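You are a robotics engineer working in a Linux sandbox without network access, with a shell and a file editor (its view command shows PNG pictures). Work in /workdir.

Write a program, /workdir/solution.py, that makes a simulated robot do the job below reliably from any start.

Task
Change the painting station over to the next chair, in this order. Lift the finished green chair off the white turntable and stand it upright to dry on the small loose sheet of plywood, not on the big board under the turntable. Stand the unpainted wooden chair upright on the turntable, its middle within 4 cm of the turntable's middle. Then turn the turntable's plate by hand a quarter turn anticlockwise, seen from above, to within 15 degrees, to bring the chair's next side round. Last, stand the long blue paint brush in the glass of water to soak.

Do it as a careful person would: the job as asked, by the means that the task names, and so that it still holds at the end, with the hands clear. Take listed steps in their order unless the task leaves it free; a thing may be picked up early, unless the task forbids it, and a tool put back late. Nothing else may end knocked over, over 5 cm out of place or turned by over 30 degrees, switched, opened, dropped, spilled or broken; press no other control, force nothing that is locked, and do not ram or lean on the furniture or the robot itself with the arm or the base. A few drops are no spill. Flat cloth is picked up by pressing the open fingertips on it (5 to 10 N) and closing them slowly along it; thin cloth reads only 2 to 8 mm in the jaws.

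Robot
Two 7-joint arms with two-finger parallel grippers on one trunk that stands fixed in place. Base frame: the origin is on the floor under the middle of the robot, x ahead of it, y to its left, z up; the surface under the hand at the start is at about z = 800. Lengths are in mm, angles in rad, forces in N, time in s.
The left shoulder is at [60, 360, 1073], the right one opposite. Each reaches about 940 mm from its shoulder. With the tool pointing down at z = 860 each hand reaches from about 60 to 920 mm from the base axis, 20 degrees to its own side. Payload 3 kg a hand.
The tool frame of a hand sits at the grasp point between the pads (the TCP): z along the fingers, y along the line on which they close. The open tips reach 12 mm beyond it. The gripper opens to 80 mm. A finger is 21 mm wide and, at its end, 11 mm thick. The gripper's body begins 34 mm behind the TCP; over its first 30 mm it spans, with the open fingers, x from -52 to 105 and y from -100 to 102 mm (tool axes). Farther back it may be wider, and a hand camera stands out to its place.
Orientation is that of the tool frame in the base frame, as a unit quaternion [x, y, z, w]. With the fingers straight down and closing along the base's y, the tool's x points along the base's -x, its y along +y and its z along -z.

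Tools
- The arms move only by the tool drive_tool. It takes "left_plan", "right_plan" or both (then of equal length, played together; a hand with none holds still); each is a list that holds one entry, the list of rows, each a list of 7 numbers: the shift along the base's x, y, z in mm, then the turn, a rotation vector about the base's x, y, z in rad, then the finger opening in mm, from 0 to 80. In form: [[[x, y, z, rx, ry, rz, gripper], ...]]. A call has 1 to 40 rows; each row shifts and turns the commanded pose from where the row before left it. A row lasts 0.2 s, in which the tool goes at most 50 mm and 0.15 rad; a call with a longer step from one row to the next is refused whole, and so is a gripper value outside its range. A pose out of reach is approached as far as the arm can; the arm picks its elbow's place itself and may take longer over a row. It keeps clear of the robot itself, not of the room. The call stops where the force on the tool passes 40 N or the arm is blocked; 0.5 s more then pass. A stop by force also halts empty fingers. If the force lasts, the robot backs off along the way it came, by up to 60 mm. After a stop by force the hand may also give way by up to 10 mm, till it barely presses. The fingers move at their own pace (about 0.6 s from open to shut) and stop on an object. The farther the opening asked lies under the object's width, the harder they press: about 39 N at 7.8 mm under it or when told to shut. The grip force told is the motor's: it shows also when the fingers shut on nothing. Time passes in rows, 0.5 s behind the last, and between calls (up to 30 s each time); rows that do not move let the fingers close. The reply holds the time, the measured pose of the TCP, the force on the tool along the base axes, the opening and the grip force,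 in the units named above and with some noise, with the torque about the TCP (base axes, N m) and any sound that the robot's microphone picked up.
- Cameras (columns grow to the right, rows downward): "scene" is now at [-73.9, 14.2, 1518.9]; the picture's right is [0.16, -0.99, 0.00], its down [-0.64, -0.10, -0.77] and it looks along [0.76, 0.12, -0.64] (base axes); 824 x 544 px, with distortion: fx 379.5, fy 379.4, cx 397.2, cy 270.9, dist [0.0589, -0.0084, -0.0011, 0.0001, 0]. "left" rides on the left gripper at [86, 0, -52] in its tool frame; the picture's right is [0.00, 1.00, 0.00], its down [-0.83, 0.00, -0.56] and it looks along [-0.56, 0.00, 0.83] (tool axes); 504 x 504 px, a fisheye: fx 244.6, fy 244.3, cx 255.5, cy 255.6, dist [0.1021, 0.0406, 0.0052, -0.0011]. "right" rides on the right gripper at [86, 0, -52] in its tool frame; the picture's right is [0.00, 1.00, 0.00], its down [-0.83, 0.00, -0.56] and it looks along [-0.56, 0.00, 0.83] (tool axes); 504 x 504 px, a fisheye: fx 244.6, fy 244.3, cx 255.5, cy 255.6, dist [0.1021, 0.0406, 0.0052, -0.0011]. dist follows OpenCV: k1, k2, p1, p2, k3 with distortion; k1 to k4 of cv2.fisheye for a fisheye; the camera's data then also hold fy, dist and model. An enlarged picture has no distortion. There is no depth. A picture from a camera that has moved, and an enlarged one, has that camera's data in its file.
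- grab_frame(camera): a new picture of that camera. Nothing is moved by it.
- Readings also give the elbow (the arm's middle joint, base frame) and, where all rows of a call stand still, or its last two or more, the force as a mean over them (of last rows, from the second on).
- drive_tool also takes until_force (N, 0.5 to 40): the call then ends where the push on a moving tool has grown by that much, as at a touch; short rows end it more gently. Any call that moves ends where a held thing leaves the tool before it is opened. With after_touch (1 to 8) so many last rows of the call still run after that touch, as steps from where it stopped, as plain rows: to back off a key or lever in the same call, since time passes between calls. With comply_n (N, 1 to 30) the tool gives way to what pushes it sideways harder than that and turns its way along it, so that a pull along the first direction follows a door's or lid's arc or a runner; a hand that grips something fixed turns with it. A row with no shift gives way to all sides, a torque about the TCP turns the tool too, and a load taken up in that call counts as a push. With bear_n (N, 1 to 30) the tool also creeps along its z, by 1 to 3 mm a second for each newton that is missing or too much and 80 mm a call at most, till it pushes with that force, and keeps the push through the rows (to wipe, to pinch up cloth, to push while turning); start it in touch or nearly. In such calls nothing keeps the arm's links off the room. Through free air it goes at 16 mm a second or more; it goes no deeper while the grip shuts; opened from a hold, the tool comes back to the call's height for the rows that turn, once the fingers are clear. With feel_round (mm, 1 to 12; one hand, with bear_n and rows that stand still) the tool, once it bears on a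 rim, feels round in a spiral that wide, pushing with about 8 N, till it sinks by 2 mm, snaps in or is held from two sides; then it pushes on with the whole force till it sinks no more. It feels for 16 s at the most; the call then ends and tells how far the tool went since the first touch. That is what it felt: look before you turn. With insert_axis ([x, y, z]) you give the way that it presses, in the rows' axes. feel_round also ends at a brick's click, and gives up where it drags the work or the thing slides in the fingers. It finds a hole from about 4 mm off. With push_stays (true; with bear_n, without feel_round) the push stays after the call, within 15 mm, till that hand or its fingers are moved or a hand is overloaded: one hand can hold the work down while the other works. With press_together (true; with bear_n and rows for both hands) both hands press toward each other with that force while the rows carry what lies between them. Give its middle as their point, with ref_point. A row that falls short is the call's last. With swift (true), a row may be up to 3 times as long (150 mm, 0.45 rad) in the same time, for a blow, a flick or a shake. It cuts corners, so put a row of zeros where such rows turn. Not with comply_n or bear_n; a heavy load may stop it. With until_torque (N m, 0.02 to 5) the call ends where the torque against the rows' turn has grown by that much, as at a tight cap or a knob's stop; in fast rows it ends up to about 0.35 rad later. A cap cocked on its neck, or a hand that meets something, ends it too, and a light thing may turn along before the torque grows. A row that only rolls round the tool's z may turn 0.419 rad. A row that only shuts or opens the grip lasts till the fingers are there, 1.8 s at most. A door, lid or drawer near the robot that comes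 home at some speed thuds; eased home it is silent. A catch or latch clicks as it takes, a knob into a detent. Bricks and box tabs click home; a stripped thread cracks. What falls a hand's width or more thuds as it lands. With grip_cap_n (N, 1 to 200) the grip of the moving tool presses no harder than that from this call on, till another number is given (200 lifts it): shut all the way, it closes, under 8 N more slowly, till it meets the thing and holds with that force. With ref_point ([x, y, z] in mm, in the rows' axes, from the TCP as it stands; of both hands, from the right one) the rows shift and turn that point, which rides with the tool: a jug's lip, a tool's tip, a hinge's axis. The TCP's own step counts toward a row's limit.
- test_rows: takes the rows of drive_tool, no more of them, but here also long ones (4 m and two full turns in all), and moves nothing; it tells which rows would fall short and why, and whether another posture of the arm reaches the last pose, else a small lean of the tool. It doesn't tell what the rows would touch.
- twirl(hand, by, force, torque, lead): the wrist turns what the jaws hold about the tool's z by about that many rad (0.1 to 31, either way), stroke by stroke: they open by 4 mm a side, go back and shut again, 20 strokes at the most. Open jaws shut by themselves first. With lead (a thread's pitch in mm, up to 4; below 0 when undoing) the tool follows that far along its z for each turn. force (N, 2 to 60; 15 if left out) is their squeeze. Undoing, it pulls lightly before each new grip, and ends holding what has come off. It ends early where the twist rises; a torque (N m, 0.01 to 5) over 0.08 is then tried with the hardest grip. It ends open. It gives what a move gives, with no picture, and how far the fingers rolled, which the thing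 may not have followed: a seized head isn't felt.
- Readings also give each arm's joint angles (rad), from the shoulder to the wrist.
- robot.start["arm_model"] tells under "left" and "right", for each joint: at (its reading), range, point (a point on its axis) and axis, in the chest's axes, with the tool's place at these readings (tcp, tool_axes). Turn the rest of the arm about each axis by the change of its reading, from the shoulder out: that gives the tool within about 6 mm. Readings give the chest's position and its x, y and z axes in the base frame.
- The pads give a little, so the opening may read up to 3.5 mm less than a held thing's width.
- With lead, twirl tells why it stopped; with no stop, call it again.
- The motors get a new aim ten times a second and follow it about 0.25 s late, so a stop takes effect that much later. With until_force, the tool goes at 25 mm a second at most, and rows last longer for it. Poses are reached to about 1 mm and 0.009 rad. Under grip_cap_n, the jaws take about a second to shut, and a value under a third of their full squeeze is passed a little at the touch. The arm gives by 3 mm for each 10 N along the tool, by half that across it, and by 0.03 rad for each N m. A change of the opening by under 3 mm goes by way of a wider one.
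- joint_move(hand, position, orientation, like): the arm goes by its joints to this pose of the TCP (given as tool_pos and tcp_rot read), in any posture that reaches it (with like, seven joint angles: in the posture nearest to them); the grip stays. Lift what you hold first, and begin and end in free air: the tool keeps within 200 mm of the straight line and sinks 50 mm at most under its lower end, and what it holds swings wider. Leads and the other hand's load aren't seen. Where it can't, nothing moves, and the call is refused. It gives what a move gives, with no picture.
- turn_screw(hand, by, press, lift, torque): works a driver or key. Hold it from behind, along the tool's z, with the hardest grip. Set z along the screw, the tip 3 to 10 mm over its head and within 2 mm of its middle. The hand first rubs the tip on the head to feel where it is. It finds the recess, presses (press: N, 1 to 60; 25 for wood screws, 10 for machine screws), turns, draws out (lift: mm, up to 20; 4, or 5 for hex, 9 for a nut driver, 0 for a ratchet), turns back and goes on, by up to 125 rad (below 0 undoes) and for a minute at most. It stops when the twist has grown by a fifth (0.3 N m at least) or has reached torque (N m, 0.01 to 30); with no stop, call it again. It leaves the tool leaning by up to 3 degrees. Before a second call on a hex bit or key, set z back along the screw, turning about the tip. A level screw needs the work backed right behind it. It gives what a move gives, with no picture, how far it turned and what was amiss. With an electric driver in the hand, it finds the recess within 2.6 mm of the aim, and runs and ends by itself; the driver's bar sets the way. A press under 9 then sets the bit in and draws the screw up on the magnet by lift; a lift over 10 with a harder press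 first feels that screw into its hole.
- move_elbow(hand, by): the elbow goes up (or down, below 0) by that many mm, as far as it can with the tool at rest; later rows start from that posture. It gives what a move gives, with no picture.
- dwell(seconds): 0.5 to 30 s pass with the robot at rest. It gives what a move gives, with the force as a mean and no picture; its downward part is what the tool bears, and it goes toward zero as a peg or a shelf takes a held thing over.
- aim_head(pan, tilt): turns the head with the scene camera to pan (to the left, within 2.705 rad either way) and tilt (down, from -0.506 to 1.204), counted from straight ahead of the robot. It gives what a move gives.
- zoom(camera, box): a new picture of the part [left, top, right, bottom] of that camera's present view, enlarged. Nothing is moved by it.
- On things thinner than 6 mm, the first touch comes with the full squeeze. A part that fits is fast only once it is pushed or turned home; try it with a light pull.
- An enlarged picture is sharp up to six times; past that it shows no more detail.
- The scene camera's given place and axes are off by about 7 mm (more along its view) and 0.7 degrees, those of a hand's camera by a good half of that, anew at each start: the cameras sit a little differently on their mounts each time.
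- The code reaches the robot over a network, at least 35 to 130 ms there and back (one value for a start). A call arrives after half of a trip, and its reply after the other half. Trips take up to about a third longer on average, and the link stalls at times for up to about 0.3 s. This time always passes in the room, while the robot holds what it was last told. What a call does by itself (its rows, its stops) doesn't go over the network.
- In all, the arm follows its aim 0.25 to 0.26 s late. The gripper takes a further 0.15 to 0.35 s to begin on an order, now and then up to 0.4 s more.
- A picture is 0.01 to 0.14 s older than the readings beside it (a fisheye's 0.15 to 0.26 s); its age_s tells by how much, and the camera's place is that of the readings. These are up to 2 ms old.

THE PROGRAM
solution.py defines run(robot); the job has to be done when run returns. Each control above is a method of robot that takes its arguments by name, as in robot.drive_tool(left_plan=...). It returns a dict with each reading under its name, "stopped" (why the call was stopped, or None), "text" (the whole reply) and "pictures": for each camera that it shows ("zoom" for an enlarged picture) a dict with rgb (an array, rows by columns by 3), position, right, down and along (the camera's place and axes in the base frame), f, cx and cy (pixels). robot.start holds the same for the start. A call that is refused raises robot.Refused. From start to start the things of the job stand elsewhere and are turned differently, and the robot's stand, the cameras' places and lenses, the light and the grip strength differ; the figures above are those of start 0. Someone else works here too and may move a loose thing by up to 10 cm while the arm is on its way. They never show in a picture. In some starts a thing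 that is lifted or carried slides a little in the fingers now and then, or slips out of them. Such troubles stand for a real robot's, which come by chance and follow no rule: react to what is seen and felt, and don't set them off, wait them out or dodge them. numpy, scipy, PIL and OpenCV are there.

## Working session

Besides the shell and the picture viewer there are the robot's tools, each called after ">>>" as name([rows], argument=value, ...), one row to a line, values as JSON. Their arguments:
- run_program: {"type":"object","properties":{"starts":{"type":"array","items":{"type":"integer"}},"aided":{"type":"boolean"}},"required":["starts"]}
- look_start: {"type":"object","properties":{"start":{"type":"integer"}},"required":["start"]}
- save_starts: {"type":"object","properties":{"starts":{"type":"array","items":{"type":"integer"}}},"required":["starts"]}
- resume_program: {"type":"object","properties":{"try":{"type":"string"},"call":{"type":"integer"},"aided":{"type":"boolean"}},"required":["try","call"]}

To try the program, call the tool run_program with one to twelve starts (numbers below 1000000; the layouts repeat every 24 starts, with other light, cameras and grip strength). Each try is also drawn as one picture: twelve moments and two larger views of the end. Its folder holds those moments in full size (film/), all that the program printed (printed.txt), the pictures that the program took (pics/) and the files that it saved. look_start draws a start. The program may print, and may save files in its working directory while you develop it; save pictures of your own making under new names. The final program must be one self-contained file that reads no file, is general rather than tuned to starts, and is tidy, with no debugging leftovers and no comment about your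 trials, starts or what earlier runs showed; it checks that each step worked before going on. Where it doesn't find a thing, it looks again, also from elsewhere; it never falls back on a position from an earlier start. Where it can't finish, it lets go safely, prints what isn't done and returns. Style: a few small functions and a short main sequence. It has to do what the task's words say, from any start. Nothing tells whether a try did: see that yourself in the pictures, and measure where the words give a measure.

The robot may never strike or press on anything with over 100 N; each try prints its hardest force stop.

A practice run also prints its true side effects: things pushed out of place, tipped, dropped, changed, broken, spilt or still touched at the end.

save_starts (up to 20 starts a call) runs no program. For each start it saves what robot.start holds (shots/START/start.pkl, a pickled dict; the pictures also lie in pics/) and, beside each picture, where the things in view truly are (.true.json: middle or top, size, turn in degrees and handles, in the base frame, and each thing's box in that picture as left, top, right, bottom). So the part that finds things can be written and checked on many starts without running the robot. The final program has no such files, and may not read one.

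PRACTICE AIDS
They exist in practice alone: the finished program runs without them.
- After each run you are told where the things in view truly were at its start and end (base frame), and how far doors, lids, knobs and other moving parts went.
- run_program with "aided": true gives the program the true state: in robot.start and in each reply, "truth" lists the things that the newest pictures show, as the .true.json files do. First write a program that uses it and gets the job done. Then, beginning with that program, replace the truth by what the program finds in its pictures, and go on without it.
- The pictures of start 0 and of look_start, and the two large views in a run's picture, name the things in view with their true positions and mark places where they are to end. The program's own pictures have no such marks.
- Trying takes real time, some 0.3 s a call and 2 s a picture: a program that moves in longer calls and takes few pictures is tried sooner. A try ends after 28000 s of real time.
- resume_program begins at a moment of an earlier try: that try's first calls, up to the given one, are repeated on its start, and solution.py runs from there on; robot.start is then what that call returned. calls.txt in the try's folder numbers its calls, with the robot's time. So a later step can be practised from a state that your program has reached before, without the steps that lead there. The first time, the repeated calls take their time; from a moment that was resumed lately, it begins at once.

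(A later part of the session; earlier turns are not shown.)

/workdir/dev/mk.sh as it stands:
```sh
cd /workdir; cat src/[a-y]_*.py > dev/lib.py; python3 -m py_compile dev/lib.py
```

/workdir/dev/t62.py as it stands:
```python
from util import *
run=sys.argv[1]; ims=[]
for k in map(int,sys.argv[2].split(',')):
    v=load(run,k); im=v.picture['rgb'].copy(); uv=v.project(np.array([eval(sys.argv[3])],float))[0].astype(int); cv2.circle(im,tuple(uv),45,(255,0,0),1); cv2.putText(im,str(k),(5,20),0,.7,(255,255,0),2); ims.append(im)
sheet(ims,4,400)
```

>>> run_program(starts=[276,277,278,279,280,281,282,283,284,285,286,287])

```text
start 276: the program ran to its end; ended at 355 s after 154 calls; force stops 0; side effects: none; picture: runs/042_start276/film.png
truly, at the start (base frame, mm): finished model chair middle [868.0, -314.0, 965.0], turned -137.0 degrees; plywood sheet middle [386.0, 308.0, 804.0], turned -63.0 degrees; small wooden chair middle [679.0, -469.0, 885.0], turned -140.0 degrees; turntable top [924.0, -341.0, 880.0], turned -180.0 degrees; turntable plate middle [924.0, -341.0, 872.0], turned to 0.0 degrees (shut 0.0, open 90.0); blue art brush middle [486.0, -35.0, 805.0], turned 12.0 degrees; rinsing glass middle [483.0, -201.0, 846.0], turned 154.0 degrees
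truly, at the end (base frame, mm): finished model chair middle [387.0, 315.0, 894.0], turned -168.0 degrees; plywood sheet middle [386.0, 308.0, 804.0], turned -63.0 degrees; small wooden chair middle [922.0, -341.0, 965.0], turned 32.0 degrees; turntable top [924.0, -341.0, 880.0], turned -89.0 degrees; turntable plate middle [924.0, -341.0, 872.0], turned to 90.8 degrees (shut 0.0, open 90.0); blue art brush middle [465.0, -234.0, 901.0], turned 59.0 degrees; rinsing glass middle [483.0, -201.0, 846.0], turned 154.0 degrees; teach arm upper link middle [863.0, 108.0, 927.0], turned to -0.0 degrees (shut 0.0, open 60.0); teach arm fore link middle [854.0, 83.0, 890.0], turned to 0.0 degrees (shut 0.0, open 100.0); teach arm hand middle [849.0, 99.0, 838.0], turned to 0.0 degrees (shut 0.0, open 110.0); teach arm swivel middle [887.0, 133.0, 884.0], turned to -0.0 degrees (shut 0.0, open -45.0); lid of the green paint middle [570.0, 295.0, 845.0], turned 180.0 degrees
truly, parts that move: turntable plate turns from 0 (shut) to 90 (open) degrees: 0 at the start, 0 to 90.9 on the way, 90.8 at the end; teach arm fore link turns from 0 (shut) to 100 (open) degrees: 0 at the start, 0 to 0 on the way, 0 at the end; teach arm upper link turns from 0 (shut) to 60 (open) degrees: -0 at the start, -0 to -0 on the way, -0 at the end; teach arm hand turns from 0 (shut) to 110 (open) degrees: 0 at the start, 0 to 0 on the way, 0 at the end; teach arm swivel turns from 0 (shut) to -45 (open) degrees: -0 at the start, -0 to -0 on the way, -0 at the end; turntable knob turns from -135 (shut) to 135 (open) degrees: -0 at the start, -0 to -0 on the way, -0 at the end; yellow play button slides from 0 (shut) to 1 (open) mm: -0 at the start, -0 to -0 on the way, -0 at the end; power switch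 turns from 0 (shut) to 28 (open) degrees: 0 at the start, 0 to 0 on the way, 0 at the end
Trying again: the hand was stopped: stopped in row 14 (right hand): the held thing left the tool; the commanded pose is now the measured one
Done: stand the green chair on the plywood sheet
Done: stand the wooden chair on the turntable
Done: turn the plate a quarter turn
Done: stand the brush in the glass

start 277: the program ran to its end; ended at 365 s after 153 calls; force stops 0; side effects: none; picture: runs/042_start277/film.png
truly, at the start (base frame, mm): finished model chair middle [977.0, -339.0, 965.0], turned 122.0 degrees; plywood sheet middle [350.0, 224.0, 804.0], turned -176.0 degrees; small wooden chair middle [619.0, -460.0, 885.0], turned 148.0 degrees; turntable top [923.0, -391.0, 880.0], turned 180.0 degrees; turntable plate middle [923.0, -391.0, 872.0], turned to 0.0 degrees (shut 0.0, open 90.0); blue art brush middle [334.0, -461.0, 805.0], turned 6.0 degrees; rinsing glass middle [501.0, -282.0, 846.0], turned 85.0 degrees; lid of the green paint middle [570.0, 245.0, 845.0], turned 180.0 degrees; pot of green paint middle [570.0, 245.0, 823.0], turned 180.0 degrees; lid of the blue paint middle [650.0, 245.0, 845.0], turned 180.0 degrees; pot of blue paint middle [650.0, 245.0, 823.0], turned 180.0 degrees; teach arm upper link middle [863.0, 58.0, 927.0], turned to -0.0 degrees (shut 0.0, open 60.0); teach arm fore link middle [854.0, 32.0, 890.0], turned to 0.0 degrees (shut 0.0, open 100.0); lid of the red paint middle [730.0, 245.0, 845.0], turned 180.0 degrees
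truly, at the end (base frame, mm): finished model chair middle [349.0, 230.0, 894.0], turned 138.0 degrees; plywood sheet middle [350.0, 224.0, 804.0], turned -176.0 degrees; small wooden chair middle [919.0, -387.0, 965.0], turned -67.0 degrees; turntable top [923.0, -391.0, 880.0], turned -92.0 degrees; turntable plate middle [923.0, -391.0, 872.0], turned to 88.2 degrees (shut 0.0, open 90.0); blue art brush middle [482.0, -314.0, 901.0], turned 59.0 degrees; rinsing glass middle [501.0, -282.0, 846.0], turned 85.0 degrees; teach arm fore link middle [854.0, 32.0, 890.0], turned to 0.0 degrees (shut 0.0, open 100.0); teach arm upper link middle [863.0, 58.0, 927.0], turned to -0.0 degrees (shut 0.0, open 60.0); teach arm hand middle [849.0, 48.0, 838.0], turned to 0.0 degrees (shut 0.0, open 110.0); teach arm swivel middle [887.0, 82.0, 884.0], turned to -0.0 degrees (shut 0.0, open -45.0)
truly, parts that move: turntable plate turns from 0 (shut) to 90 (open) degrees: 0 at the start, -0.2 to 88.3 on the way, 88.2 at the end; teach arm upper link turns from 0 (shut) to 60 (open) degrees: -0 at the start, -0 to -0 on the way, -0 at the end; teach arm fore link turns from 0 (shut) to 100 (open) degrees: 0 at the start, 0 to 0 on the way, 0 at the end; teach arm hand turns from 0 (shut) to 110 (open) degrees: 0 at the start, 0 to 0 on the way, 0 at the end; teach arm swivel turns from 0 (shut) to -45 (open) degrees: -0 at the start, -0 to -0 on the way, -0 at the end; turntable knob turns from -135 (shut) to 135 (open) degrees: -0 at the start, -0 to -0 on the way, -0 at the end; power switch turns from 0 (shut) to 28 (open) degrees: 0 at the start, 0 to 0 on the way, 0 at the end; yellow play button slides from 0 (shut) to 1 (open) mm: -0 at the start, -0 to -0 on the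 way, -0 at the end
Trying again: the hand was stopped: stopped in row 19 (right hand): the held thing left the tool; the commanded pose is now the measured one
Done: stand the green chair on the plywood sheet
Trying again: the wooden chair has slipped out
Done: stand the wooden chair on the turntable
Done: turn the plate a quarter turn
Done: stand the brush in the glass

start 278: the program ran to its end; ended at 440 s after 169 calls; force stops 0; side effects: none; picture: runs/042_start278/film.png
truly, at the start (base frame, mm): finished model chair middle [861.0, -255.0, 965.0], turned -170.0 degrees; plywood sheet middle [450.0, 110.0, 804.0], turned 172.0 degrees; small wooden chair middle [623.0, -354.0, 885.0], turned 137.0 degrees; turntable top [874.0, -341.0, 880.0], turned -180.0 degrees; turntable plate middle [874.0, -341.0, 872.0], turned to 0.0 degrees (shut 0.0, open 90.0); blue art brush middle [416.0, -65.0, 805.0], turned -2.0 degrees; rinsing glass middle [224.0, -164.0, 846.0], turned -1.0 degrees; teach arm upper link middle [813.0, 108.0, 927.0], turned to -0.0 degrees (shut 0.0, open 60.0); lid of the green paint middle [520.0, 295.0, 845.0], turned 180.0 degrees; teach arm fore link middle [804.0, 83.0, 890.0], turned to 0.0 degrees (shut 0.0, open 100.0); lid of the blue paint middle [600.0, 295.0, 845.0], turned 180.0 degrees
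truly, at the end (base frame, mm): finished model chair middle [445.0, 113.0, 894.0], turned -112.0 degrees; plywood sheet middle [450.0, 110.0, 804.0], turned 172.0 degrees; small wooden chair middle [873.0, -339.0, 965.0], turned -62.0 degrees; turntable top [874.0, -341.0, 880.0], turned -92.0 degrees; turntable plate middle [874.0, -341.0, 872.0], turned to 87.9 degrees (shut 0.0, open 90.0); blue art brush middle [190.0, -180.0, 901.0], turned 25.0 degrees; rinsing glass middle [224.0, -164.0, 846.0], turned -1.0 degrees
truly, parts that move: turntable plate turns from 0 (shut) to 90 (open) degrees: 0 at the start, 0 to 87.9 on the way, 87.9 at the end; teach arm upper link turns from 0 (shut) to 60 (open) degrees: -0 at the start, -0 to -0 on the way, -0 at the end; teach arm fore link turns from 0 (shut) to 100 (open) degrees: 0 at the start, 0 to 0 on the way, 0 at the end; teach arm hand turns from 0 (shut) to 110 (open) degrees: 0 at the start, 0 to 0 on the way, 0 at the end; teach arm swivel turns from 0 (shut) to -45 (open) degrees: -0 at the start, -0 to -0 on the way, -0 at the end; turntable knob turns from -135 (shut) to 135 (open) degrees: -0 at the start, -0 to -0 on the way, -0 at the end; yellow play button slides from 0 (shut) to 1 (open) mm: -0 at the start, -0 to -0 on the way, -0 at the end
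Trying again: the hand was stopped: stopped in row 20 (right hand): the held thing left the tool; the commanded pose is now the measured one
Trying again: the hand was stopped: stopped in row 13 (right hand): the held thing left the tool; the commanded pose is now the measured one
Done: stand the green chair on the plywood sheet
Done: stand the wooden chair on the turntable
Done: turn the plate a quarter turn
Done: stand the brush in the glass

start 279: the program ran to its end; ended at 245 s after 110 calls; force stops 0; side effects: none; picture: runs/042_start279/film.png
truly, at the start (base frame, mm): finished model chair middle [927.0, -389.0, 965.0], turned -174.0 degrees; plywood sheet middle [494.0, 111.0, 804.0], turned 125.0 degrees; small wooden chair middle [677.0, -415.0, 885.0], turned -156.0 degrees; turntable top [924.0, -341.0, 880.0], turned -180.0 degrees; turntable plate middle [924.0, -341.0, 872.0], turned to 0.0 degrees (shut 0.0, open 90.0); blue art brush middle [406.0, -404.0, 805.0], turned 10.0 degrees; rinsing glass middle [310.0, -244.0, 846.0], turned -93.0 degrees; teach arm upper link middle [863.0, 108.0, 927.0], turned to -0.0 degrees (shut 0.0, open 60.0); teach arm fore link middle [854.0, 83.0, 890.0], turned to 0.0 degrees (shut 0.0, open 100.0); teach arm swivel middle [887.0, 133.0, 884.0], turned to -0.0 degrees (shut 0.0, open -45.0); teach arm hand middle [849.0, 99.0, 838.0], turned to 0.0 degrees (shut 0.0, open 110.0); lid of the blue paint middle [650.0, 295.0, 845.0], turned 180.0 degrees; lid of the green paint middle [570.0, 295.0, 845.0], turned 180.0 degrees; lid of the red paint middle [730.0, 295.0, 845.0], turned 180.0 degrees; pot of blue paint middle [650.0, 295.0, 823.0], turned 180.0 degrees; pot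 of green paint middle [570.0, 295.0, 823.0], turned 180.0 degrees
truly, at the end (base frame, mm): finished model chair middle [499.0, 117.0, 894.0], turned 171.0 degrees; plywood sheet middle [494.0, 111.0, 804.0], turned 125.0 degrees; small wooden chair middle [923.0, -340.0, 965.0], turned 30.0 degrees; turntable top [924.0, -341.0, 880.0], turned -91.0 degrees; turntable plate middle [924.0, -341.0, 872.0], turned to 89.4 degrees (shut 0.0, open 90.0); blue art brush middle [273.0, -246.0, 901.0], turned 1.0 degrees; rinsing glass middle [310.0, -244.0, 846.0], turned -93.0 degrees
truly, parts that move: turntable plate turns from 0 (shut) to 90 (open) degrees: 0 at the start, -0.3 to 89.4 on the way, 89.4 at the end; teach arm upper link turns from 0 (shut) to 60 (open) degrees: -0 at the start, -0 to -0 on the way, -0 at the end; teach arm fore link turns from 0 (shut) to 100 (open) degrees: 0 at the start, 0 to 0 on the way, 0 at the end; teach arm swivel turns from 0 (shut) to -45 (open) degrees: -0 at the start, -0 to -0 on the way, -0 at the end; teach arm hand turns from 0 (shut) to 110 (open) degrees: 0 at the start, 0 to 0 on the way, 0 at the end; turntable knob turns from -135 (shut) to 135 (open) degrees: -0 at the start, -0 to -0 on the way, -0 at the end; yellow play button slides from 0 (shut) to 1 (open) mm: -0 at the start, -0 to -0 on the way, -0 at the end
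Done: stand the green chair on the plywood sheet
Done: stand the wooden chair on the turntable
Done: turn the plate a quarter turn
Done: stand the brush in the glass

start 280: the program ran to its end; ended at 243 s after 110 calls; force stops 0; side effects: none; picture: runs/042_start280/film.png
truly, at the start (base frame, mm): finished model chair middle [969.0, -377.0, 965.0], turned -120.0 degrees; plywood sheet middle [435.0, 11.0, 804.0], turned -42.0 degrees; small wooden chair middle [702.0, -475.0, 885.0], turned 69.0 degrees; turntable top [924.0, -391.0, 880.0], turned -180.0 degrees; turntable plate middle [924.0, -391.0, 872.0], turned to 0.0 degrees (shut 0.0, open 90.0); blue art brush middle [340.0, -424.0, 805.0], turned 139.0 degrees; rinsing glass middle [494.0, -346.0, 846.0], turned 62.0 degrees; teach arm upper link middle [863.0, 58.0, 927.0], turned to -0.0 degrees (shut 0.0, open 60.0); lid of the green paint middle [570.0, 245.0, 845.0], turned 180.0 degrees; lid of the blue paint middle [650.0, 245.0, 845.0], turned 180.0 degrees; teach arm fore link middle [854.0, 33.0, 890.0], turned to 0.0 degrees (shut 0.0, open 100.0); pot of green paint middle [570.0, 245.0, 823.0], turned 180.0 degrees
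truly, at the end (base frame, mm): finished model chair middle [435.0, 19.0, 894.0], turned -162.0 degrees; plywood sheet middle [435.0, 11.0, 804.0], turned -42.0 degrees; small wooden chair middle [918.0, -411.0, 965.0], turned -30.0 degrees; turntable top [924.0, -391.0, 880.0], turned -93.0 degrees; turntable plate middle [924.0, -391.0, 872.0], turned to 87.4 degrees (shut 0.0, open 90.0); blue art brush middle [522.0, -371.0, 901.0], turned 139.0 degrees; rinsing glass middle [494.0, -346.0, 846.0], turned 62.0 degrees
truly, parts that move: turntable plate turns from 0 (shut) to 90 (open) degrees: 0 at the start, 0 to 87.5 on the way, 87.4 at the end; teach arm upper link turns from 0 (shut) to 60 (open) degrees: -0 at the start, -0 to -0 on the way, -0 at the end; teach arm fore link turns from 0 (shut) to 100 (open) degrees: 0 at the start, 0 to 0 on the way, 0 at the end; teach arm hand turns from 0 (shut) to 110 (open) degrees: 0 at the start, 0 to 0 on the way, 0 at the end; teach arm swivel turns from 0 (shut) to -45 (open) degrees: -0 at the start, -0 to -0 on the way, -0 at the end; turntable knob turns from -135 (shut) to 135 (open) degrees: -0 at the start, -0 to -0 on the way, -0 at the end; yellow play button slides from 0 (shut) to 1 (open) mm: -0 at the start, -0 to -0 on the way, -0 at the end; power switch turns from 0 (shut) to 28 (open) degrees: 0 at the start, 0 to 0 on the way, 0 at the end
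Done: stand the green chair on the plywood sheet
Done: stand the wooden chair on the turntable
Done: turn the plate a quarter turn
Done: stand the brush in the glass

start 281: the program ran to its end; ended at 440 s after 202 calls; force stops 0; side effects: none; picture: runs/042_start281/film.png
truly, at the start (base frame, mm): finished model chair middle [917.0, -345.0, 965.0], turned -11.0 degrees; plywood sheet middle [426.0, 226.0, 804.0], turned 90.0 degrees; small wooden chair middle [669.0, -425.0, 885.0], turned -77.0 degrees; turntable top [924.0, -391.0, 880.0], turned -180.0 degrees; turntable plate middle [924.0, -391.0, 872.0], turned to 0.0 degrees (shut 0.0, open 90.0); blue art brush middle [416.0, -419.0, 805.0], turned 83.0 degrees; rinsing glass middle [458.0, 2.0, 846.0], turned 135.0 degrees; lid of the green paint middle [570.0, 245.0, 845.0], turned 180.0 degrees; teach arm upper link middle [863.0, 58.0, 927.0], turned to -0.0 degrees (shut 0.0, open 60.0); lid of the blue paint middle [650.0, 245.0, 845.0], turned 180.0 degrees; pot of green paint middle [570.0, 245.0, 823.0], turned 180.0 degrees; teach arm fore link middle [854.0, 33.0, 890.0], turned to 0.0 degrees (shut 0.0, open 100.0); pot of blue paint middle [650.0, 245.0, 823.0], turned 180.0 degrees; lid of the red paint middle [730.0, 245.0, 845.0], turned 180.0 degrees; teach arm hand middle [849.0, 49.0, 838.0], turned to 0.0 degrees (shut 0.0, open 110.0); teach arm swivel middle [887.0, 83.0, 884.0], turned to -0.0 degrees (shut 0.0, open -45.0)
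truly, at the end (base frame, mm): finished model chair middle [429.0, 220.0, 894.0], turned 46.0 degrees; plywood sheet middle [426.0, 226.0, 804.0], turned 90.0 degrees; small wooden chair middle [923.0, -391.0, 965.0], turned 40.0 degrees; turntable top [924.0, -391.0, 880.0], turned -92.0 degrees; turntable plate middle [924.0, -391.0, 872.0], turned to 88.4 degrees (shut 0.0, open 90.0); blue art brush middle [422.0, -12.0, 901.0], turned 20.0 degrees; rinsing glass middle [458.0, 2.0, 846.0], turned 135.0 degrees; lid of the green paint middle [570.0, 245.0, 845.0], turned 180.0 degrees; pot of green paint middle [570.0, 245.0, 823.0], turned 180.0 degrees; lid of the blue paint middle [650.0, 245.0, 845.0], turned 180.0 degrees; pot of blue paint middle [650.0, 245.0, 823.0], turned 180.0 degrees; lid of the red paint middle [730.0, 245.0, 845.0], turned 180.0 degrees; pot of red paint middle [730.0, 245.0, 823.0], turned 180.0 degrees
truly, parts that move: turntable plate turns from 0 (shut) to 90 (open) degrees: 0 at the start, -0.3 to 88.5 on the way, 88.4 at the end; teach arm upper link turns from 0 (shut) to 60 (open) degrees: -0 at the start, -0 to -0 on the way, -0 at the end; teach arm fore link turns from 0 (shut) to 100 (open) degrees: 0 at the start, 0 to 0 on the way, 0 at the end; teach arm hand turns from 0 (shut) to 110 (open) degrees: 0 at the start, 0 to 0 on the way, 0 at the end; teach arm swivel turns from 0 (shut) to -45 (open) degrees: -0 at the start, -0 to -0 on the way, -0 at the end; turntable knob turns from -135 (shut) to 135 (open) degrees: -0 at the start, -0 to -0 on the way, -0 at the end; yellow play button slides from 0 (shut) to 1 (open) mm: -0 at the start, -0 to -0 on the way, -0 at the end; power switch turns from 0 (shut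) to 28 (open) degrees: 0 at the start, 0 to 0 on the way, 0 at the end
Done: stand the green chair on the plywood sheet
Done: stand the wooden chair on the turntable
Done: turn the plate a quarter turn
Trying again: the hand was stopped: stopped in row 15 (right hand): the held thing left the tool; the commanded pose is now the measured one
Trying again: the hand was stopped: stopped in row 12 (right hand): the held thing left the tool; the commanded pose is now the measured one
Done: stand the brush in the glass

start 282: the program ran to its end; ended at 277 s after 132 calls; force stops 0; side effects: none; picture: runs/042_start282/film.png
truly, at the start (base frame, mm): finished model chair middle [958.0, -354.0, 965.0], turned -39.0 degrees; plywood sheet middle [299.0, 202.0, 804.0], turned 23.0 degrees; small wooden chair middle [698.0, -445.0, 885.0], turned -45.0 degrees; turntable top [874.0, -341.0, 880.0], turned 180.0 degrees; turntable plate middle [874.0, -341.0, 872.0], turned to -0.0 degrees (shut 0.0, open 90.0); blue art brush middle [351.0, -333.0, 805.0], turned 20.0 degrees; rinsing glass middle [459.0, -66.0, 846.0], turned -70.0 degrees; teach arm upper link middle [813.0, 108.0, 927.0], turned to -0.0 degrees (shut 0.0, open 60.0)
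truly, at the end (base frame, mm): finished model chair middle [302.0, 197.0, 894.0], turned 39.0 degrees; plywood sheet middle [299.0, 202.0, 804.0], turned 23.0 degrees; small wooden chair middle [875.0, -341.0, 965.0], turned 44.0 degrees; turntable top [874.0, -341.0, 880.0], turned -90.0 degrees; turntable plate middle [874.0, -341.0, 872.0], turned to 90.3 degrees (shut 0.0, open 90.0); blue art brush middle [432.0, -40.0, 901.0], turned -39.0 degrees; rinsing glass middle [459.0, -66.0, 846.0], turned -70.0 degrees; grey elbow wire middle [805.0, 94.0, 946.0]; red elbow wire middle [807.0, 98.0, 947.0]; green elbow wire middle [807.0, 100.0, 941.0]; teach arm fore link middle [804.0, 83.0, 890.0], turned to 0.0 degrees (shut 0.0, open 100.0); teach arm upper link middle [813.0, 108.0, 927.0], turned to -0.0 degrees (shut 0.0, open 60.0); teach arm hand middle [799.0, 99.0, 838.0], turned to 0.0 degrees (shut 0.0, open 110.0); teach arm swivel middle [837.0, 133.0, 884.0], turned to -0.0 degrees (shut 0.0, open -45.0); yellow signal wire middle [869.0, 92.0, 868.0]; grey signal wire middle [872.0, 87.0, 863.0]
truly, parts that move: turntable plate turns from 0 (shut) to 90 (open) degrees: -0 at the start, -0 to 90.3 on the way, 90.3 at the end; teach arm upper link turns from 0 (shut) to 60 (open) degrees: -0 at the start, -0 to -0 on the way, -0 at the end; teach arm fore link turns from 0 (shut) to 100 (open) degrees: 0 at the start, 0 to 0 on the way, 0 at the end; teach arm swivel turns from 0 (shut) to -45 (open) degrees: -0 at the start, -0 to -0 on the way, -0 at the end; teach arm hand turns from 0 (shut) to 110 (open) degrees: 0 at the start, 0 to 0 on the way, 0 at the end; turntable knob turns from -135 (shut) to 135 (open) degrees: -0 at the start, -0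 to -0 on the way, -0 at the end; yellow play button slides from 0 (shut) to 1 (open) mm: -0 at the start, -0 to -0 on the way, -0 at the end
Done: stand the green chair on the plywood sheet
Done: stand the wooden chair on the turntable
Done: turn the plate a quarter turn
Trying again: the hand was stopped: stopped in row 18 (right hand): the held thing left the tool; the commanded pose is now the measured one
Done: stand the brush in the glass

start 283: the program ran to its end; ended at 265 s after 116 calls; force stops 0; side effects: none; picture: runs/042_start283/film.png
truly, at the start (base frame, mm): finished model chair middle [943.0, -333.0, 965.0], turned 8.0 degrees; plywood sheet middle [429.0, 147.0, 804.0], turned 83.0 degrees; small wooden chair middle [671.0, -419.0, 885.0], turned 53.0 degrees; turntable top [974.0, -341.0, 880.0], turned -180.0 degrees; turntable plate middle [974.0, -341.0, 872.0], turned to 0.0 degrees (shut 0.0, open 90.0); blue art brush middle [496.0, -353.0, 805.0], turned 105.0 degrees; rinsing glass middle [490.0, -104.0, 846.0], turned -170.0 degrees; lid of the green paint middle [620.0, 295.0, 845.0], turned 180.0 degrees
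truly, at the end (base frame, mm): finished model chair middle [450.0, 151.0, 894.0], turned 148.0 degrees; plywood sheet middle [429.0, 147.0, 804.0], turned 83.0 degrees; small wooden chair middle [975.0, -339.0, 965.0], turned 151.0 degrees; turntable plate middle [974.0, -341.0, 872.0], turned to 87.8 degrees (shut 0.0, open 90.0); blue art brush middle [454.0, -94.0, 901.0], turned -15.0 degrees; rinsing glass middle [490.0, -104.0, 846.0], turned -170.0 degrees; grey elbow wire middle [905.0, 94.0, 946.0]; red elbow wire middle [907.0, 98.0, 947.0]; green elbow wire middle [907.0, 100.0, 941.0]; teach arm fore link middle [904.0, 83.0, 890.0], turned to 0.0 degrees (shut 0.0, open 100.0); teach arm upper link middle [913.0, 108.0, 927.0], turned to -0.0 degrees (shut 0.0, open 60.0)
truly, parts that move: turntable plate turns from 0 (shut) to 90 (open) degrees: 0 at the start, 0 to 87.9 on the way, 87.8 at the end; teach arm upper link turns from 0 (shut) to 60 (open) degrees: -0 at the start, -0 to -0 on the way, -0 at the end; teach arm fore link turns from 0 (shut) to 100 (open) degrees: 0 at the start, 0 to 0 on the way, 0 at the end; turntable knob turns from -135 (shut) to 135 (open) degrees: -0 at the start, -0 to -0 on the way, -0 at the end; yellow play button slides from 0 (shut) to 1 (open) mm: -0 at the start, -0 to -0 on the way, -0 at the end; power switch turns from 0 (shut) to 28 (open) degrees: 0 at the start, 0 to 0 on the way, 0 at the end; teach arm hand turns from 0 (shut) to 110 (open) degrees: 0 at the start, 0 to 0 on the way, 0 at the end
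Trying again: the hand was stopped: stopped in row 7 (right hand): the held thing left the tool; the commanded pose is now the measured one
Done: stand the green chair on the plywood sheet
Done: stand the wooden chair on the turntable
Done: turn the plate a quarter turn
Done: stand the brush in the glass

start 284: the program ran to its end; ended at 486 s after 178 calls; force stops 0; side effects: none; picture: runs/042_start284/film.png
truly, at the start (base frame, mm): finished model chair middle [993.0, -338.0, 965.0], turned -92.0 degrees; plywood sheet middle [381.0, 180.0, 804.0], turned 98.0 degrees; small wooden chair middle [596.0, -388.0, 885.0], turned 146.0 degrees; turntable top [923.0, -391.0, 880.0], turned 180.0 degrees; turntable plate middle [923.0, -391.0, 872.0], turned to 0.0 degrees (shut 0.0, open 90.0); blue art brush middle [427.0, -472.0, 805.0], turned -138.0 degrees; rinsing glass middle [448.0, -143.0, 846.0], turned 108.0 degrees; lid of the green paint middle [570.0, 245.0, 845.0], turned 180.0 degrees
truly, at the end (base frame, mm): finished model chair middle [375.0, 177.0, 894.0], turned -52.0 degrees; plywood sheet middle [381.0, 180.0, 804.0], turned 98.0 degrees; small wooden chair middle [930.0, -390.0, 965.0], turned -151.0 degrees; turntable top [923.0, -391.0, 880.0], turned -92.0 degrees; turntable plate middle [923.0, -391.0, 872.0], turned to 87.5 degrees (shut 0.0, open 90.0); blue art brush middle [413.0, -131.0, 901.0], turned -19.0 degrees; rinsing glass middle [448.0, -143.0, 846.0], turned 108.0 degrees
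truly, parts that move: turntable plate turns from 0 (shut) to 90 (open) degrees: 0 at the start, 0 to 87.7 on the way, 87.5 at the end; teach arm upper link turns from 0 (shut) to 60 (open) degrees: -0 at the start, -0 to -0 on the way, -0 at the end; teach arm fore link turns from 0 (shut) to 100 (open) degrees: 0 at the start, 0 to 0 on the way, 0 at the end; teach arm swivel turns from 0 (shut) to -45 (open) degrees: -0 at the start, -0 to -0 on the way, -0 at the end; teach arm hand turns from 0 (shut) to 110 (open) degrees: 0 at the start, 0 to 0 on the way, 0 at the end; turntable knob turns from -135 (shut) to 135 (open) degrees: -0 at the start, -0 to -0 on the way, -0 at the end; yellow play button slides from 0 (shut) to 1 (open) mm: -0 at the start, -0 to -0 on the way, -0 at the end; power switch turns from 0 (shut) to 28 (open) degrees: 0 at the start, 0 to 0 on the way, 0 at the end
Done: stand the green chair on the plywood sheet
Trying again: the hand was stopped: stopped in row 7 (right hand): the held thing left the tool; the commanded pose is now the measured one
Trying again: the hand was stopped: stopped in row 8 (right hand): the held thing left the tool; the commanded pose is now the measured one
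Done: stand the wooden chair on the turntable
Done: turn the plate a quarter turn
Done: stand the brush in the glass

start 285: the program ran to its end; ended at 243 s after 113 calls; force stops 0; side effects: none; picture: runs/042_start285/film.png
truly, at the start (base frame, mm): finished model chair middle [933.0, -290.0, 965.0], turned -91.0 degrees; plywood sheet middle [399.0, 164.0, 804.0], turned -81.0 degrees; small wooden chair middle [797.0, -427.0, 885.0], turned -166.0 degrees; turntable top [974.0, -341.0, 880.0], turned -180.0 degrees; turntable plate middle [974.0, -341.0, 872.0], turned to 0.0 degrees (shut 0.0, open 90.0); blue art brush middle [524.0, -115.0, 805.0], turned -30.0 degrees; rinsing glass middle [543.0, -329.0, 846.0], turned -132.0 degrees; lid of the green paint middle [620.0, 295.0, 845.0], turned 180.0 degrees; pot of green paint middle [620.0, 295.0, 823.0], turned 180.0 degrees
truly, at the end (base frame, mm): finished model chair middle [393.0, 163.0, 894.0], turned -80.0 degrees; plywood sheet middle [399.0, 164.0, 804.0], turned -81.0 degrees; small wooden chair middle [969.0, -337.0, 965.0], turned -16.0 degrees; turntable top [974.0, -341.0, 880.0], turned -92.0 degrees; turntable plate middle [974.0, -341.0, 872.0], turned to 88.0 degrees (shut 0.0, open 90.0); blue art brush middle [518.0, -357.0, 901.0], turned 49.0 degrees; rinsing glass middle [543.0, -329.0, 846.0], turned -132.0 degrees
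truly, parts that move: turntable plate turns from 0 (shut) to 90 (open) degrees: 0 at the start, 0 to 88.3 on the way, 88 at the end; teach arm fore link turns from 0 (shut) to 100 (open) degrees: 0 at the start, 0 to 0 on the way, 0 at the end; teach arm upper link turns from 0 (shut) to 60 (open) degrees: -0 at the start, -0 to -0 on the way, -0 at the end; turntable knob turns from -135 (shut) to 135 (open) degrees: -0 at the start, -0 to -0 on the way, -0 at the end; yellow play button slides from 0 (shut) to 1 (open) mm: -0 at the start, -0 to -0 on the way, -0 at the end; power switch turns from 0 (shut) to 28 (open) degrees: 0 at the start, 0 to 0 on the way, 0 at the end; teach arm hand turns from 0 (shut) to 110 (open) degrees: 0 at the start, 0 to 0 on the way, 0 at the end; teach arm swivel turns from 0 (shut) to -45 (open) degrees: -0 at the start, -0 to -0 on the way, -0 at the end
Done: stand the green chair on the plywood sheet
Done: stand the wooden chair on the turntable
Done: turn the plate a quarter turn
Done: stand the brush in the glass

start 286: the program ran to its end; ended at 407 s after 165 calls; force stops 0; side effects: none; picture: runs/042_start286/film.png
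truly, at the start (base frame, mm): finished model chair middle [931.0, -263.0, 965.0], turned -16.0 degrees; plywood sheet middle [438.0, 131.0, 804.0], turned 167.0 degrees; small wooden chair middle [679.0, -350.0, 885.0], turned -141.0 degrees; turntable top [923.0, -341.0, 880.0], turned 180.0 degrees; turntable plate middle [923.0, -341.0, 872.0], turned to 0.0 degrees (shut 0.0, open 90.0); blue art brush middle [323.0, -196.0, 805.0], turned -56.0 degrees; rinsing glass middle [505.0, -266.0, 846.0], turned -100.0 degrees; lid of the green paint middle [570.0, 295.0, 845.0], turned 180.0 degrees; teach arm upper link middle [863.0, 108.0, 927.0], turned to -0.0 degrees (shut 0.0, open 60.0)
truly, at the end (base frame, mm): finished model chair middle [441.0, 124.0, 894.0], turned 32.0 degrees; plywood sheet middle [438.0, 131.0, 804.0], turned 167.0 degrees; small wooden chair middle [922.0, -342.0, 965.0], turned 30.0 degrees; turntable top [923.0, -341.0, 880.0], turned -90.0 degrees; turntable plate middle [923.0, -341.0, 872.0], turned to 89.7 degrees (shut 0.0, open 90.0); blue art brush middle [483.0, -297.0, 901.0], turned 57.0 degrees; rinsing glass middle [505.0, -266.0, 846.0], turned -100.0 degrees; teach arm fore link middle [854.0, 82.0, 890.0], turned to 0.0 degrees (shut 0.0, open 100.0); teach arm upper link middle [863.0, 108.0, 927.0], turned to -0.0 degrees (shut 0.0, open 60.0); teach arm hand middle [849.0, 98.0, 838.0], turned to 0.0 degrees (shut 0.0, open 110.0)
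truly, parts that move: turntable plate turns from 0 (shut) to 90 (open) degrees: 0 at the start, 0 to 89.8 on the way, 89.7 at the end; teach arm upper link turns from 0 (shut) to 60 (open) degrees: -0 at the start, -0 to -0 on the way, -0 at the end; teach arm fore link turns from 0 (shut) to 100 (open) degrees: 0 at the start, 0 to 0 on the way, 0 at the end; teach arm hand turns from 0 (shut) to 110 (open) degrees: 0 at the start, 0 to 0 on the way, 0 at the end; teach arm swivel turns from 0 (shut) to -45 (open) degrees: -0 at the start, -0 to -0 on the way, -0 at the end; turntable knob turns from -135 (shut) to 135 (open) degrees: -0 at the start, -0 to -0 on the way, -0 at the end; yellow play button slides from 0 (shut) to 1 (open) mm: -0 at the start, -0 to -0 on the way, -0 at the end; power switch turns from 0 (shut) to 28 (open) degrees: 0 at the start, 0 to 0 on the way, 0 at the end
Done: stand the green chair on the plywood sheet
Done: stand the wooden chair on the turntable
Done: turn the plate a quarter turn
Trying again: there is no way to set the brush down
Done: stand the brush in the glass

start 287: the program ran to its end; ended at 399 s after 170 calls; force stops 0; side effects: none; picture: runs/042_start287/film.png
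truly, at the start (base frame, mm): finished model chair middle [976.0, -414.0, 965.0], turned 49.0 degrees; plywood sheet middle [381.0, 35.0, 804.0], turned -131.0 degrees; small wooden chair middle [664.0, -503.0, 885.0], turned 3.0 degrees; turntable top [924.0, -391.0, 880.0], turned -180.0 degrees; turntable plate middle [924.0, -391.0, 872.0], turned to 0.0 degrees (shut 0.0, open 90.0); blue art brush middle [374.0, -459.0, 805.0], turned -171.0 degrees; rinsing glass middle [298.0, -259.0, 846.0], turned -33.0 degrees; teach arm upper link middle [863.0, 58.0, 927.0], turned to -0.0 degrees (shut 0.0, open 60.0); teach arm fore link middle [854.0, 33.0, 890.0], turned to 0.0 degrees (shut 0.0, open 100.0); lid of the green paint middle [570.0, 245.0, 845.0], turned 180.0 degrees; lid of the blue paint middle [650.0, 245.0, 845.0], turned 180.0 degrees; teach arm hand middle [849.0, 49.0, 838.0], turned to 0.0 degrees (shut 0.0, open 110.0); teach arm swivel middle [887.0, 83.0, 884.0], turned to -0.0 degrees (shut 0.0, open -45.0); pot of green paint middle [570.0, 245.0, 823.0], turned 180.0 degrees; pot of blue paint middle [650.0, 245.0, 823.0], turned 180.0 degrees
truly, at the end (base frame, mm): finished model chair middle [367.0, 42.0, 894.0], turned -100.0 degrees; plywood sheet middle [381.0, 35.0, 804.0], turned -131.0 degrees; small wooden chair middle [927.0, -393.0, 965.0], turned 130.0 degrees; turntable top [924.0, -391.0, 880.0], turned -95.0 degrees; turntable plate middle [924.0, -391.0, 872.0], turned to 85.2 degrees (shut 0.0, open 90.0); blue art brush middle [261.0, -259.0, 901.0], turned -3.0 degrees; rinsing glass middle [298.0, -259.0, 846.0], turned -33.0 degrees
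truly, parts that move: turntable plate turns from 0 (shut) to 90 (open) degrees: 0 at the start, -0.1 to 85.3 on the way, 85.2 at the end; teach arm upper link turns from 0 (shut) to 60 (open) degrees: -0 at the start, -0 to -0 on the way, -0 at the end; teach arm fore link turns from 0 (shut) to 100 (open) degrees: 0 at the start, 0 to 0 on the way, 0 at the end; teach arm hand turns from 0 (shut) to 110 (open) degrees: 0 at the start, 0 to 0 on the way, 0 at the end; teach arm swivel turns from 0 (shut) to -45 (open) degrees: -0 at the start, -0 to -0 on the way, -0 at the end; turntable knob turns from -135 (shut) to 135 (open) degrees: -0 at the start, -0 to -0 on the way, -0 at the end; yellow play button slides from 0 (shut) to 1 (open) mm: -0 at the start, -0 to -0 on the way, -0 at the end; power switch turns from 0 (shut) to 28 (open) degrees: 0 at the start, 0 to 0 on the way, 0 at the end
Trying again: the hand was stopped: stopped in row 6 (right hand): the held thing left the tool; the commanded pose is now the measured one
Done: stand the green chair on the plywood sheet
Done: stand the wooden chair on the turntable
Done: turn the plate a quarter turn
Done: stand the brush in the glass
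```

```bash
cd /workdir; ls runs | tail -3; sh dev/mk.sh; cmp dev/lib.py final_040.py && echo "clean build identical to the one run on 252-263"; cp dev/lib.py solution.py; python -m py_compile solution.py && echo compiled; grep -c "pickle\|_log\|open(" solution.py; awk 'length>120' solution.py | wc -l; wc -l solution.py; echo; grep -c "held thing left\|slipped out" runs/04[012]_*/printed.txt | grep -v ":0"
```

```text
042_start285
042_start286
042_start287
clean build identical to the one run on 252-263
compiled
0
0
1490 solution.py

runs/040_start255/printed.txt:2
runs/040_start260/printed.txt:3
runs/040_start262/printed.txt:1
runs/041_start270/printed.txt:2
runs/041_start273/printed.txt:1
runs/042_start276/printed.txt:1
runs/042_start277/printed.txt:2
runs/042_start278/printed.txt:2
runs/042_start281/printed.txt:2
runs/042_start282/printed.txt:1
runs/042_start283/printed.txt:1
runs/042_start284/printed.txt:2
runs/042_start287/printed.txt:1
```

View /workdir/runs/041_start274/film.png

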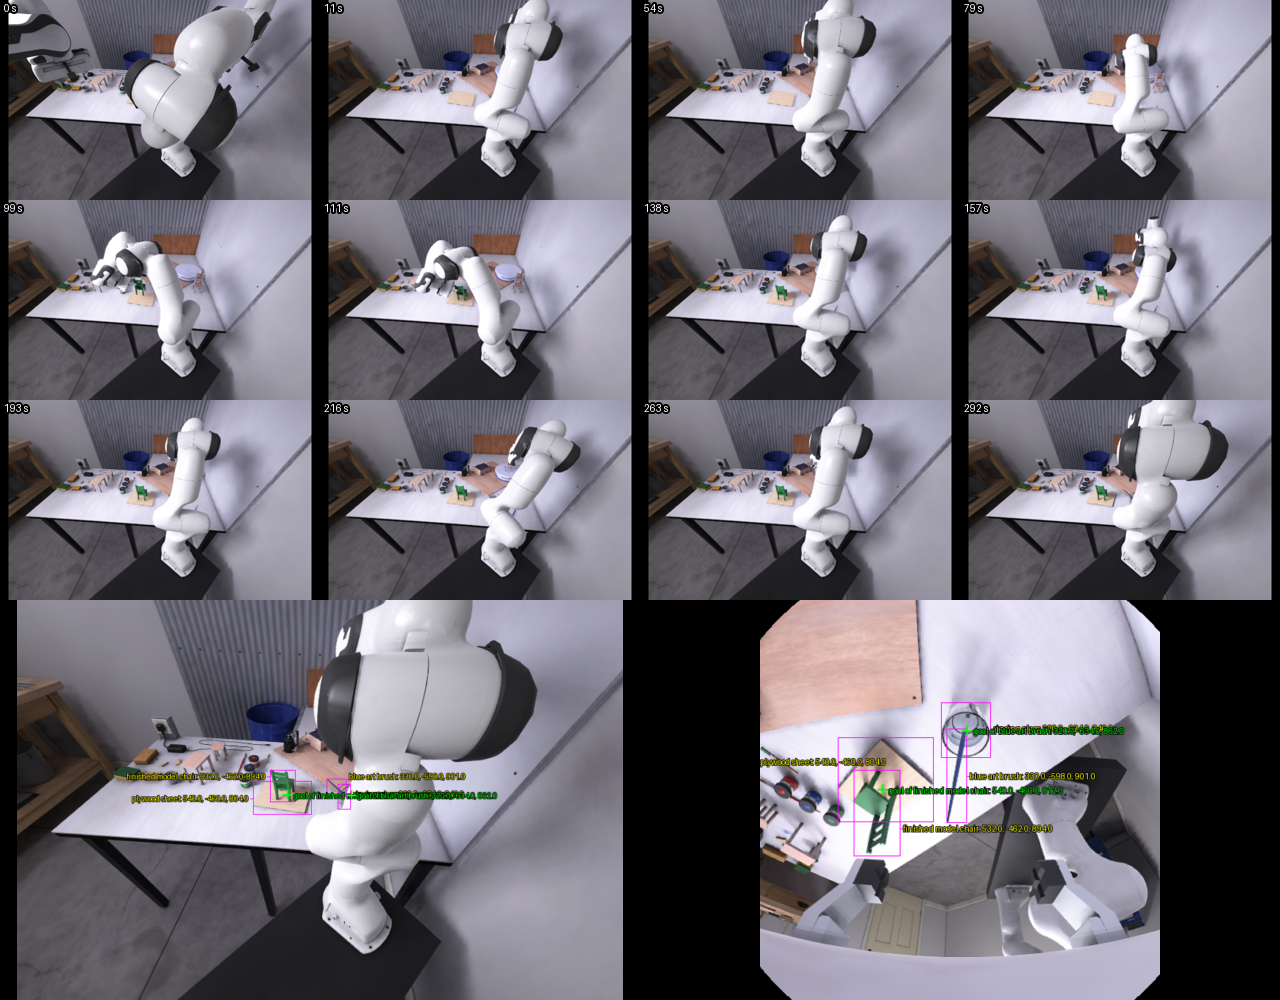

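```bash
cd /workdir; grep "search wooden chair 150\|VIEW" runs/041_start274/log.txt | tail -9 | cut -c1-110; k=$(grep -B1 "search wooden chair 150" runs/041_start274/log.txt | grep -o "VIEW [0-9]*" | tail -1 | cut -d' ' -f2); OMP_NUM_THREADS=1 python dev/t62.py 041_start274 $k,$((k+1)) "(518,-1071,880)"; cmp solution.py final_040.py && echo clean
```

```text
[ 434] #75 VIEW 16 q [-0.87, 0.31, 0.06, 1.61, -0.51, 0.78, -3.23]
[ 439] search wooden chair 150 0.93 [  523.5 -1066.7   965. ] yaw 134.1 tilt 0.0
[ 473] #87 VIEW 17 q [-1.12, 0.05, 0.09, 2.22, -0.4, 0.04, -2.73]
[ 478] search wooden chair 150 0.91 [  520.9 -1065.7   965. ] yaw -139.0 tilt 0.0
[ 502] #92 VIEW 18 q [-1.33, -0.39, 0.02, 2.4, -0.01, 1.39, -0.05]
[ 513] #95 VIEW 19 q [-1.3, -0.05, -0.03, 2.65, -0.03, 0.8, -0.04]
[ 538] #103 VIEW 20 q [-0.91, 0.27, -0.13, 1.77, 0.64, 1.92, -2.49]
[ 557] #108 VIEW 21 q [-0.89, 0.11, -0.17, 2.34, 0.57, 1.58, -2.73]
[ 567] #115 VIEW 22 q [-0.88, -0.4, -0.02, 2.24, 0.08, 1.41, -2.48]
clean
```

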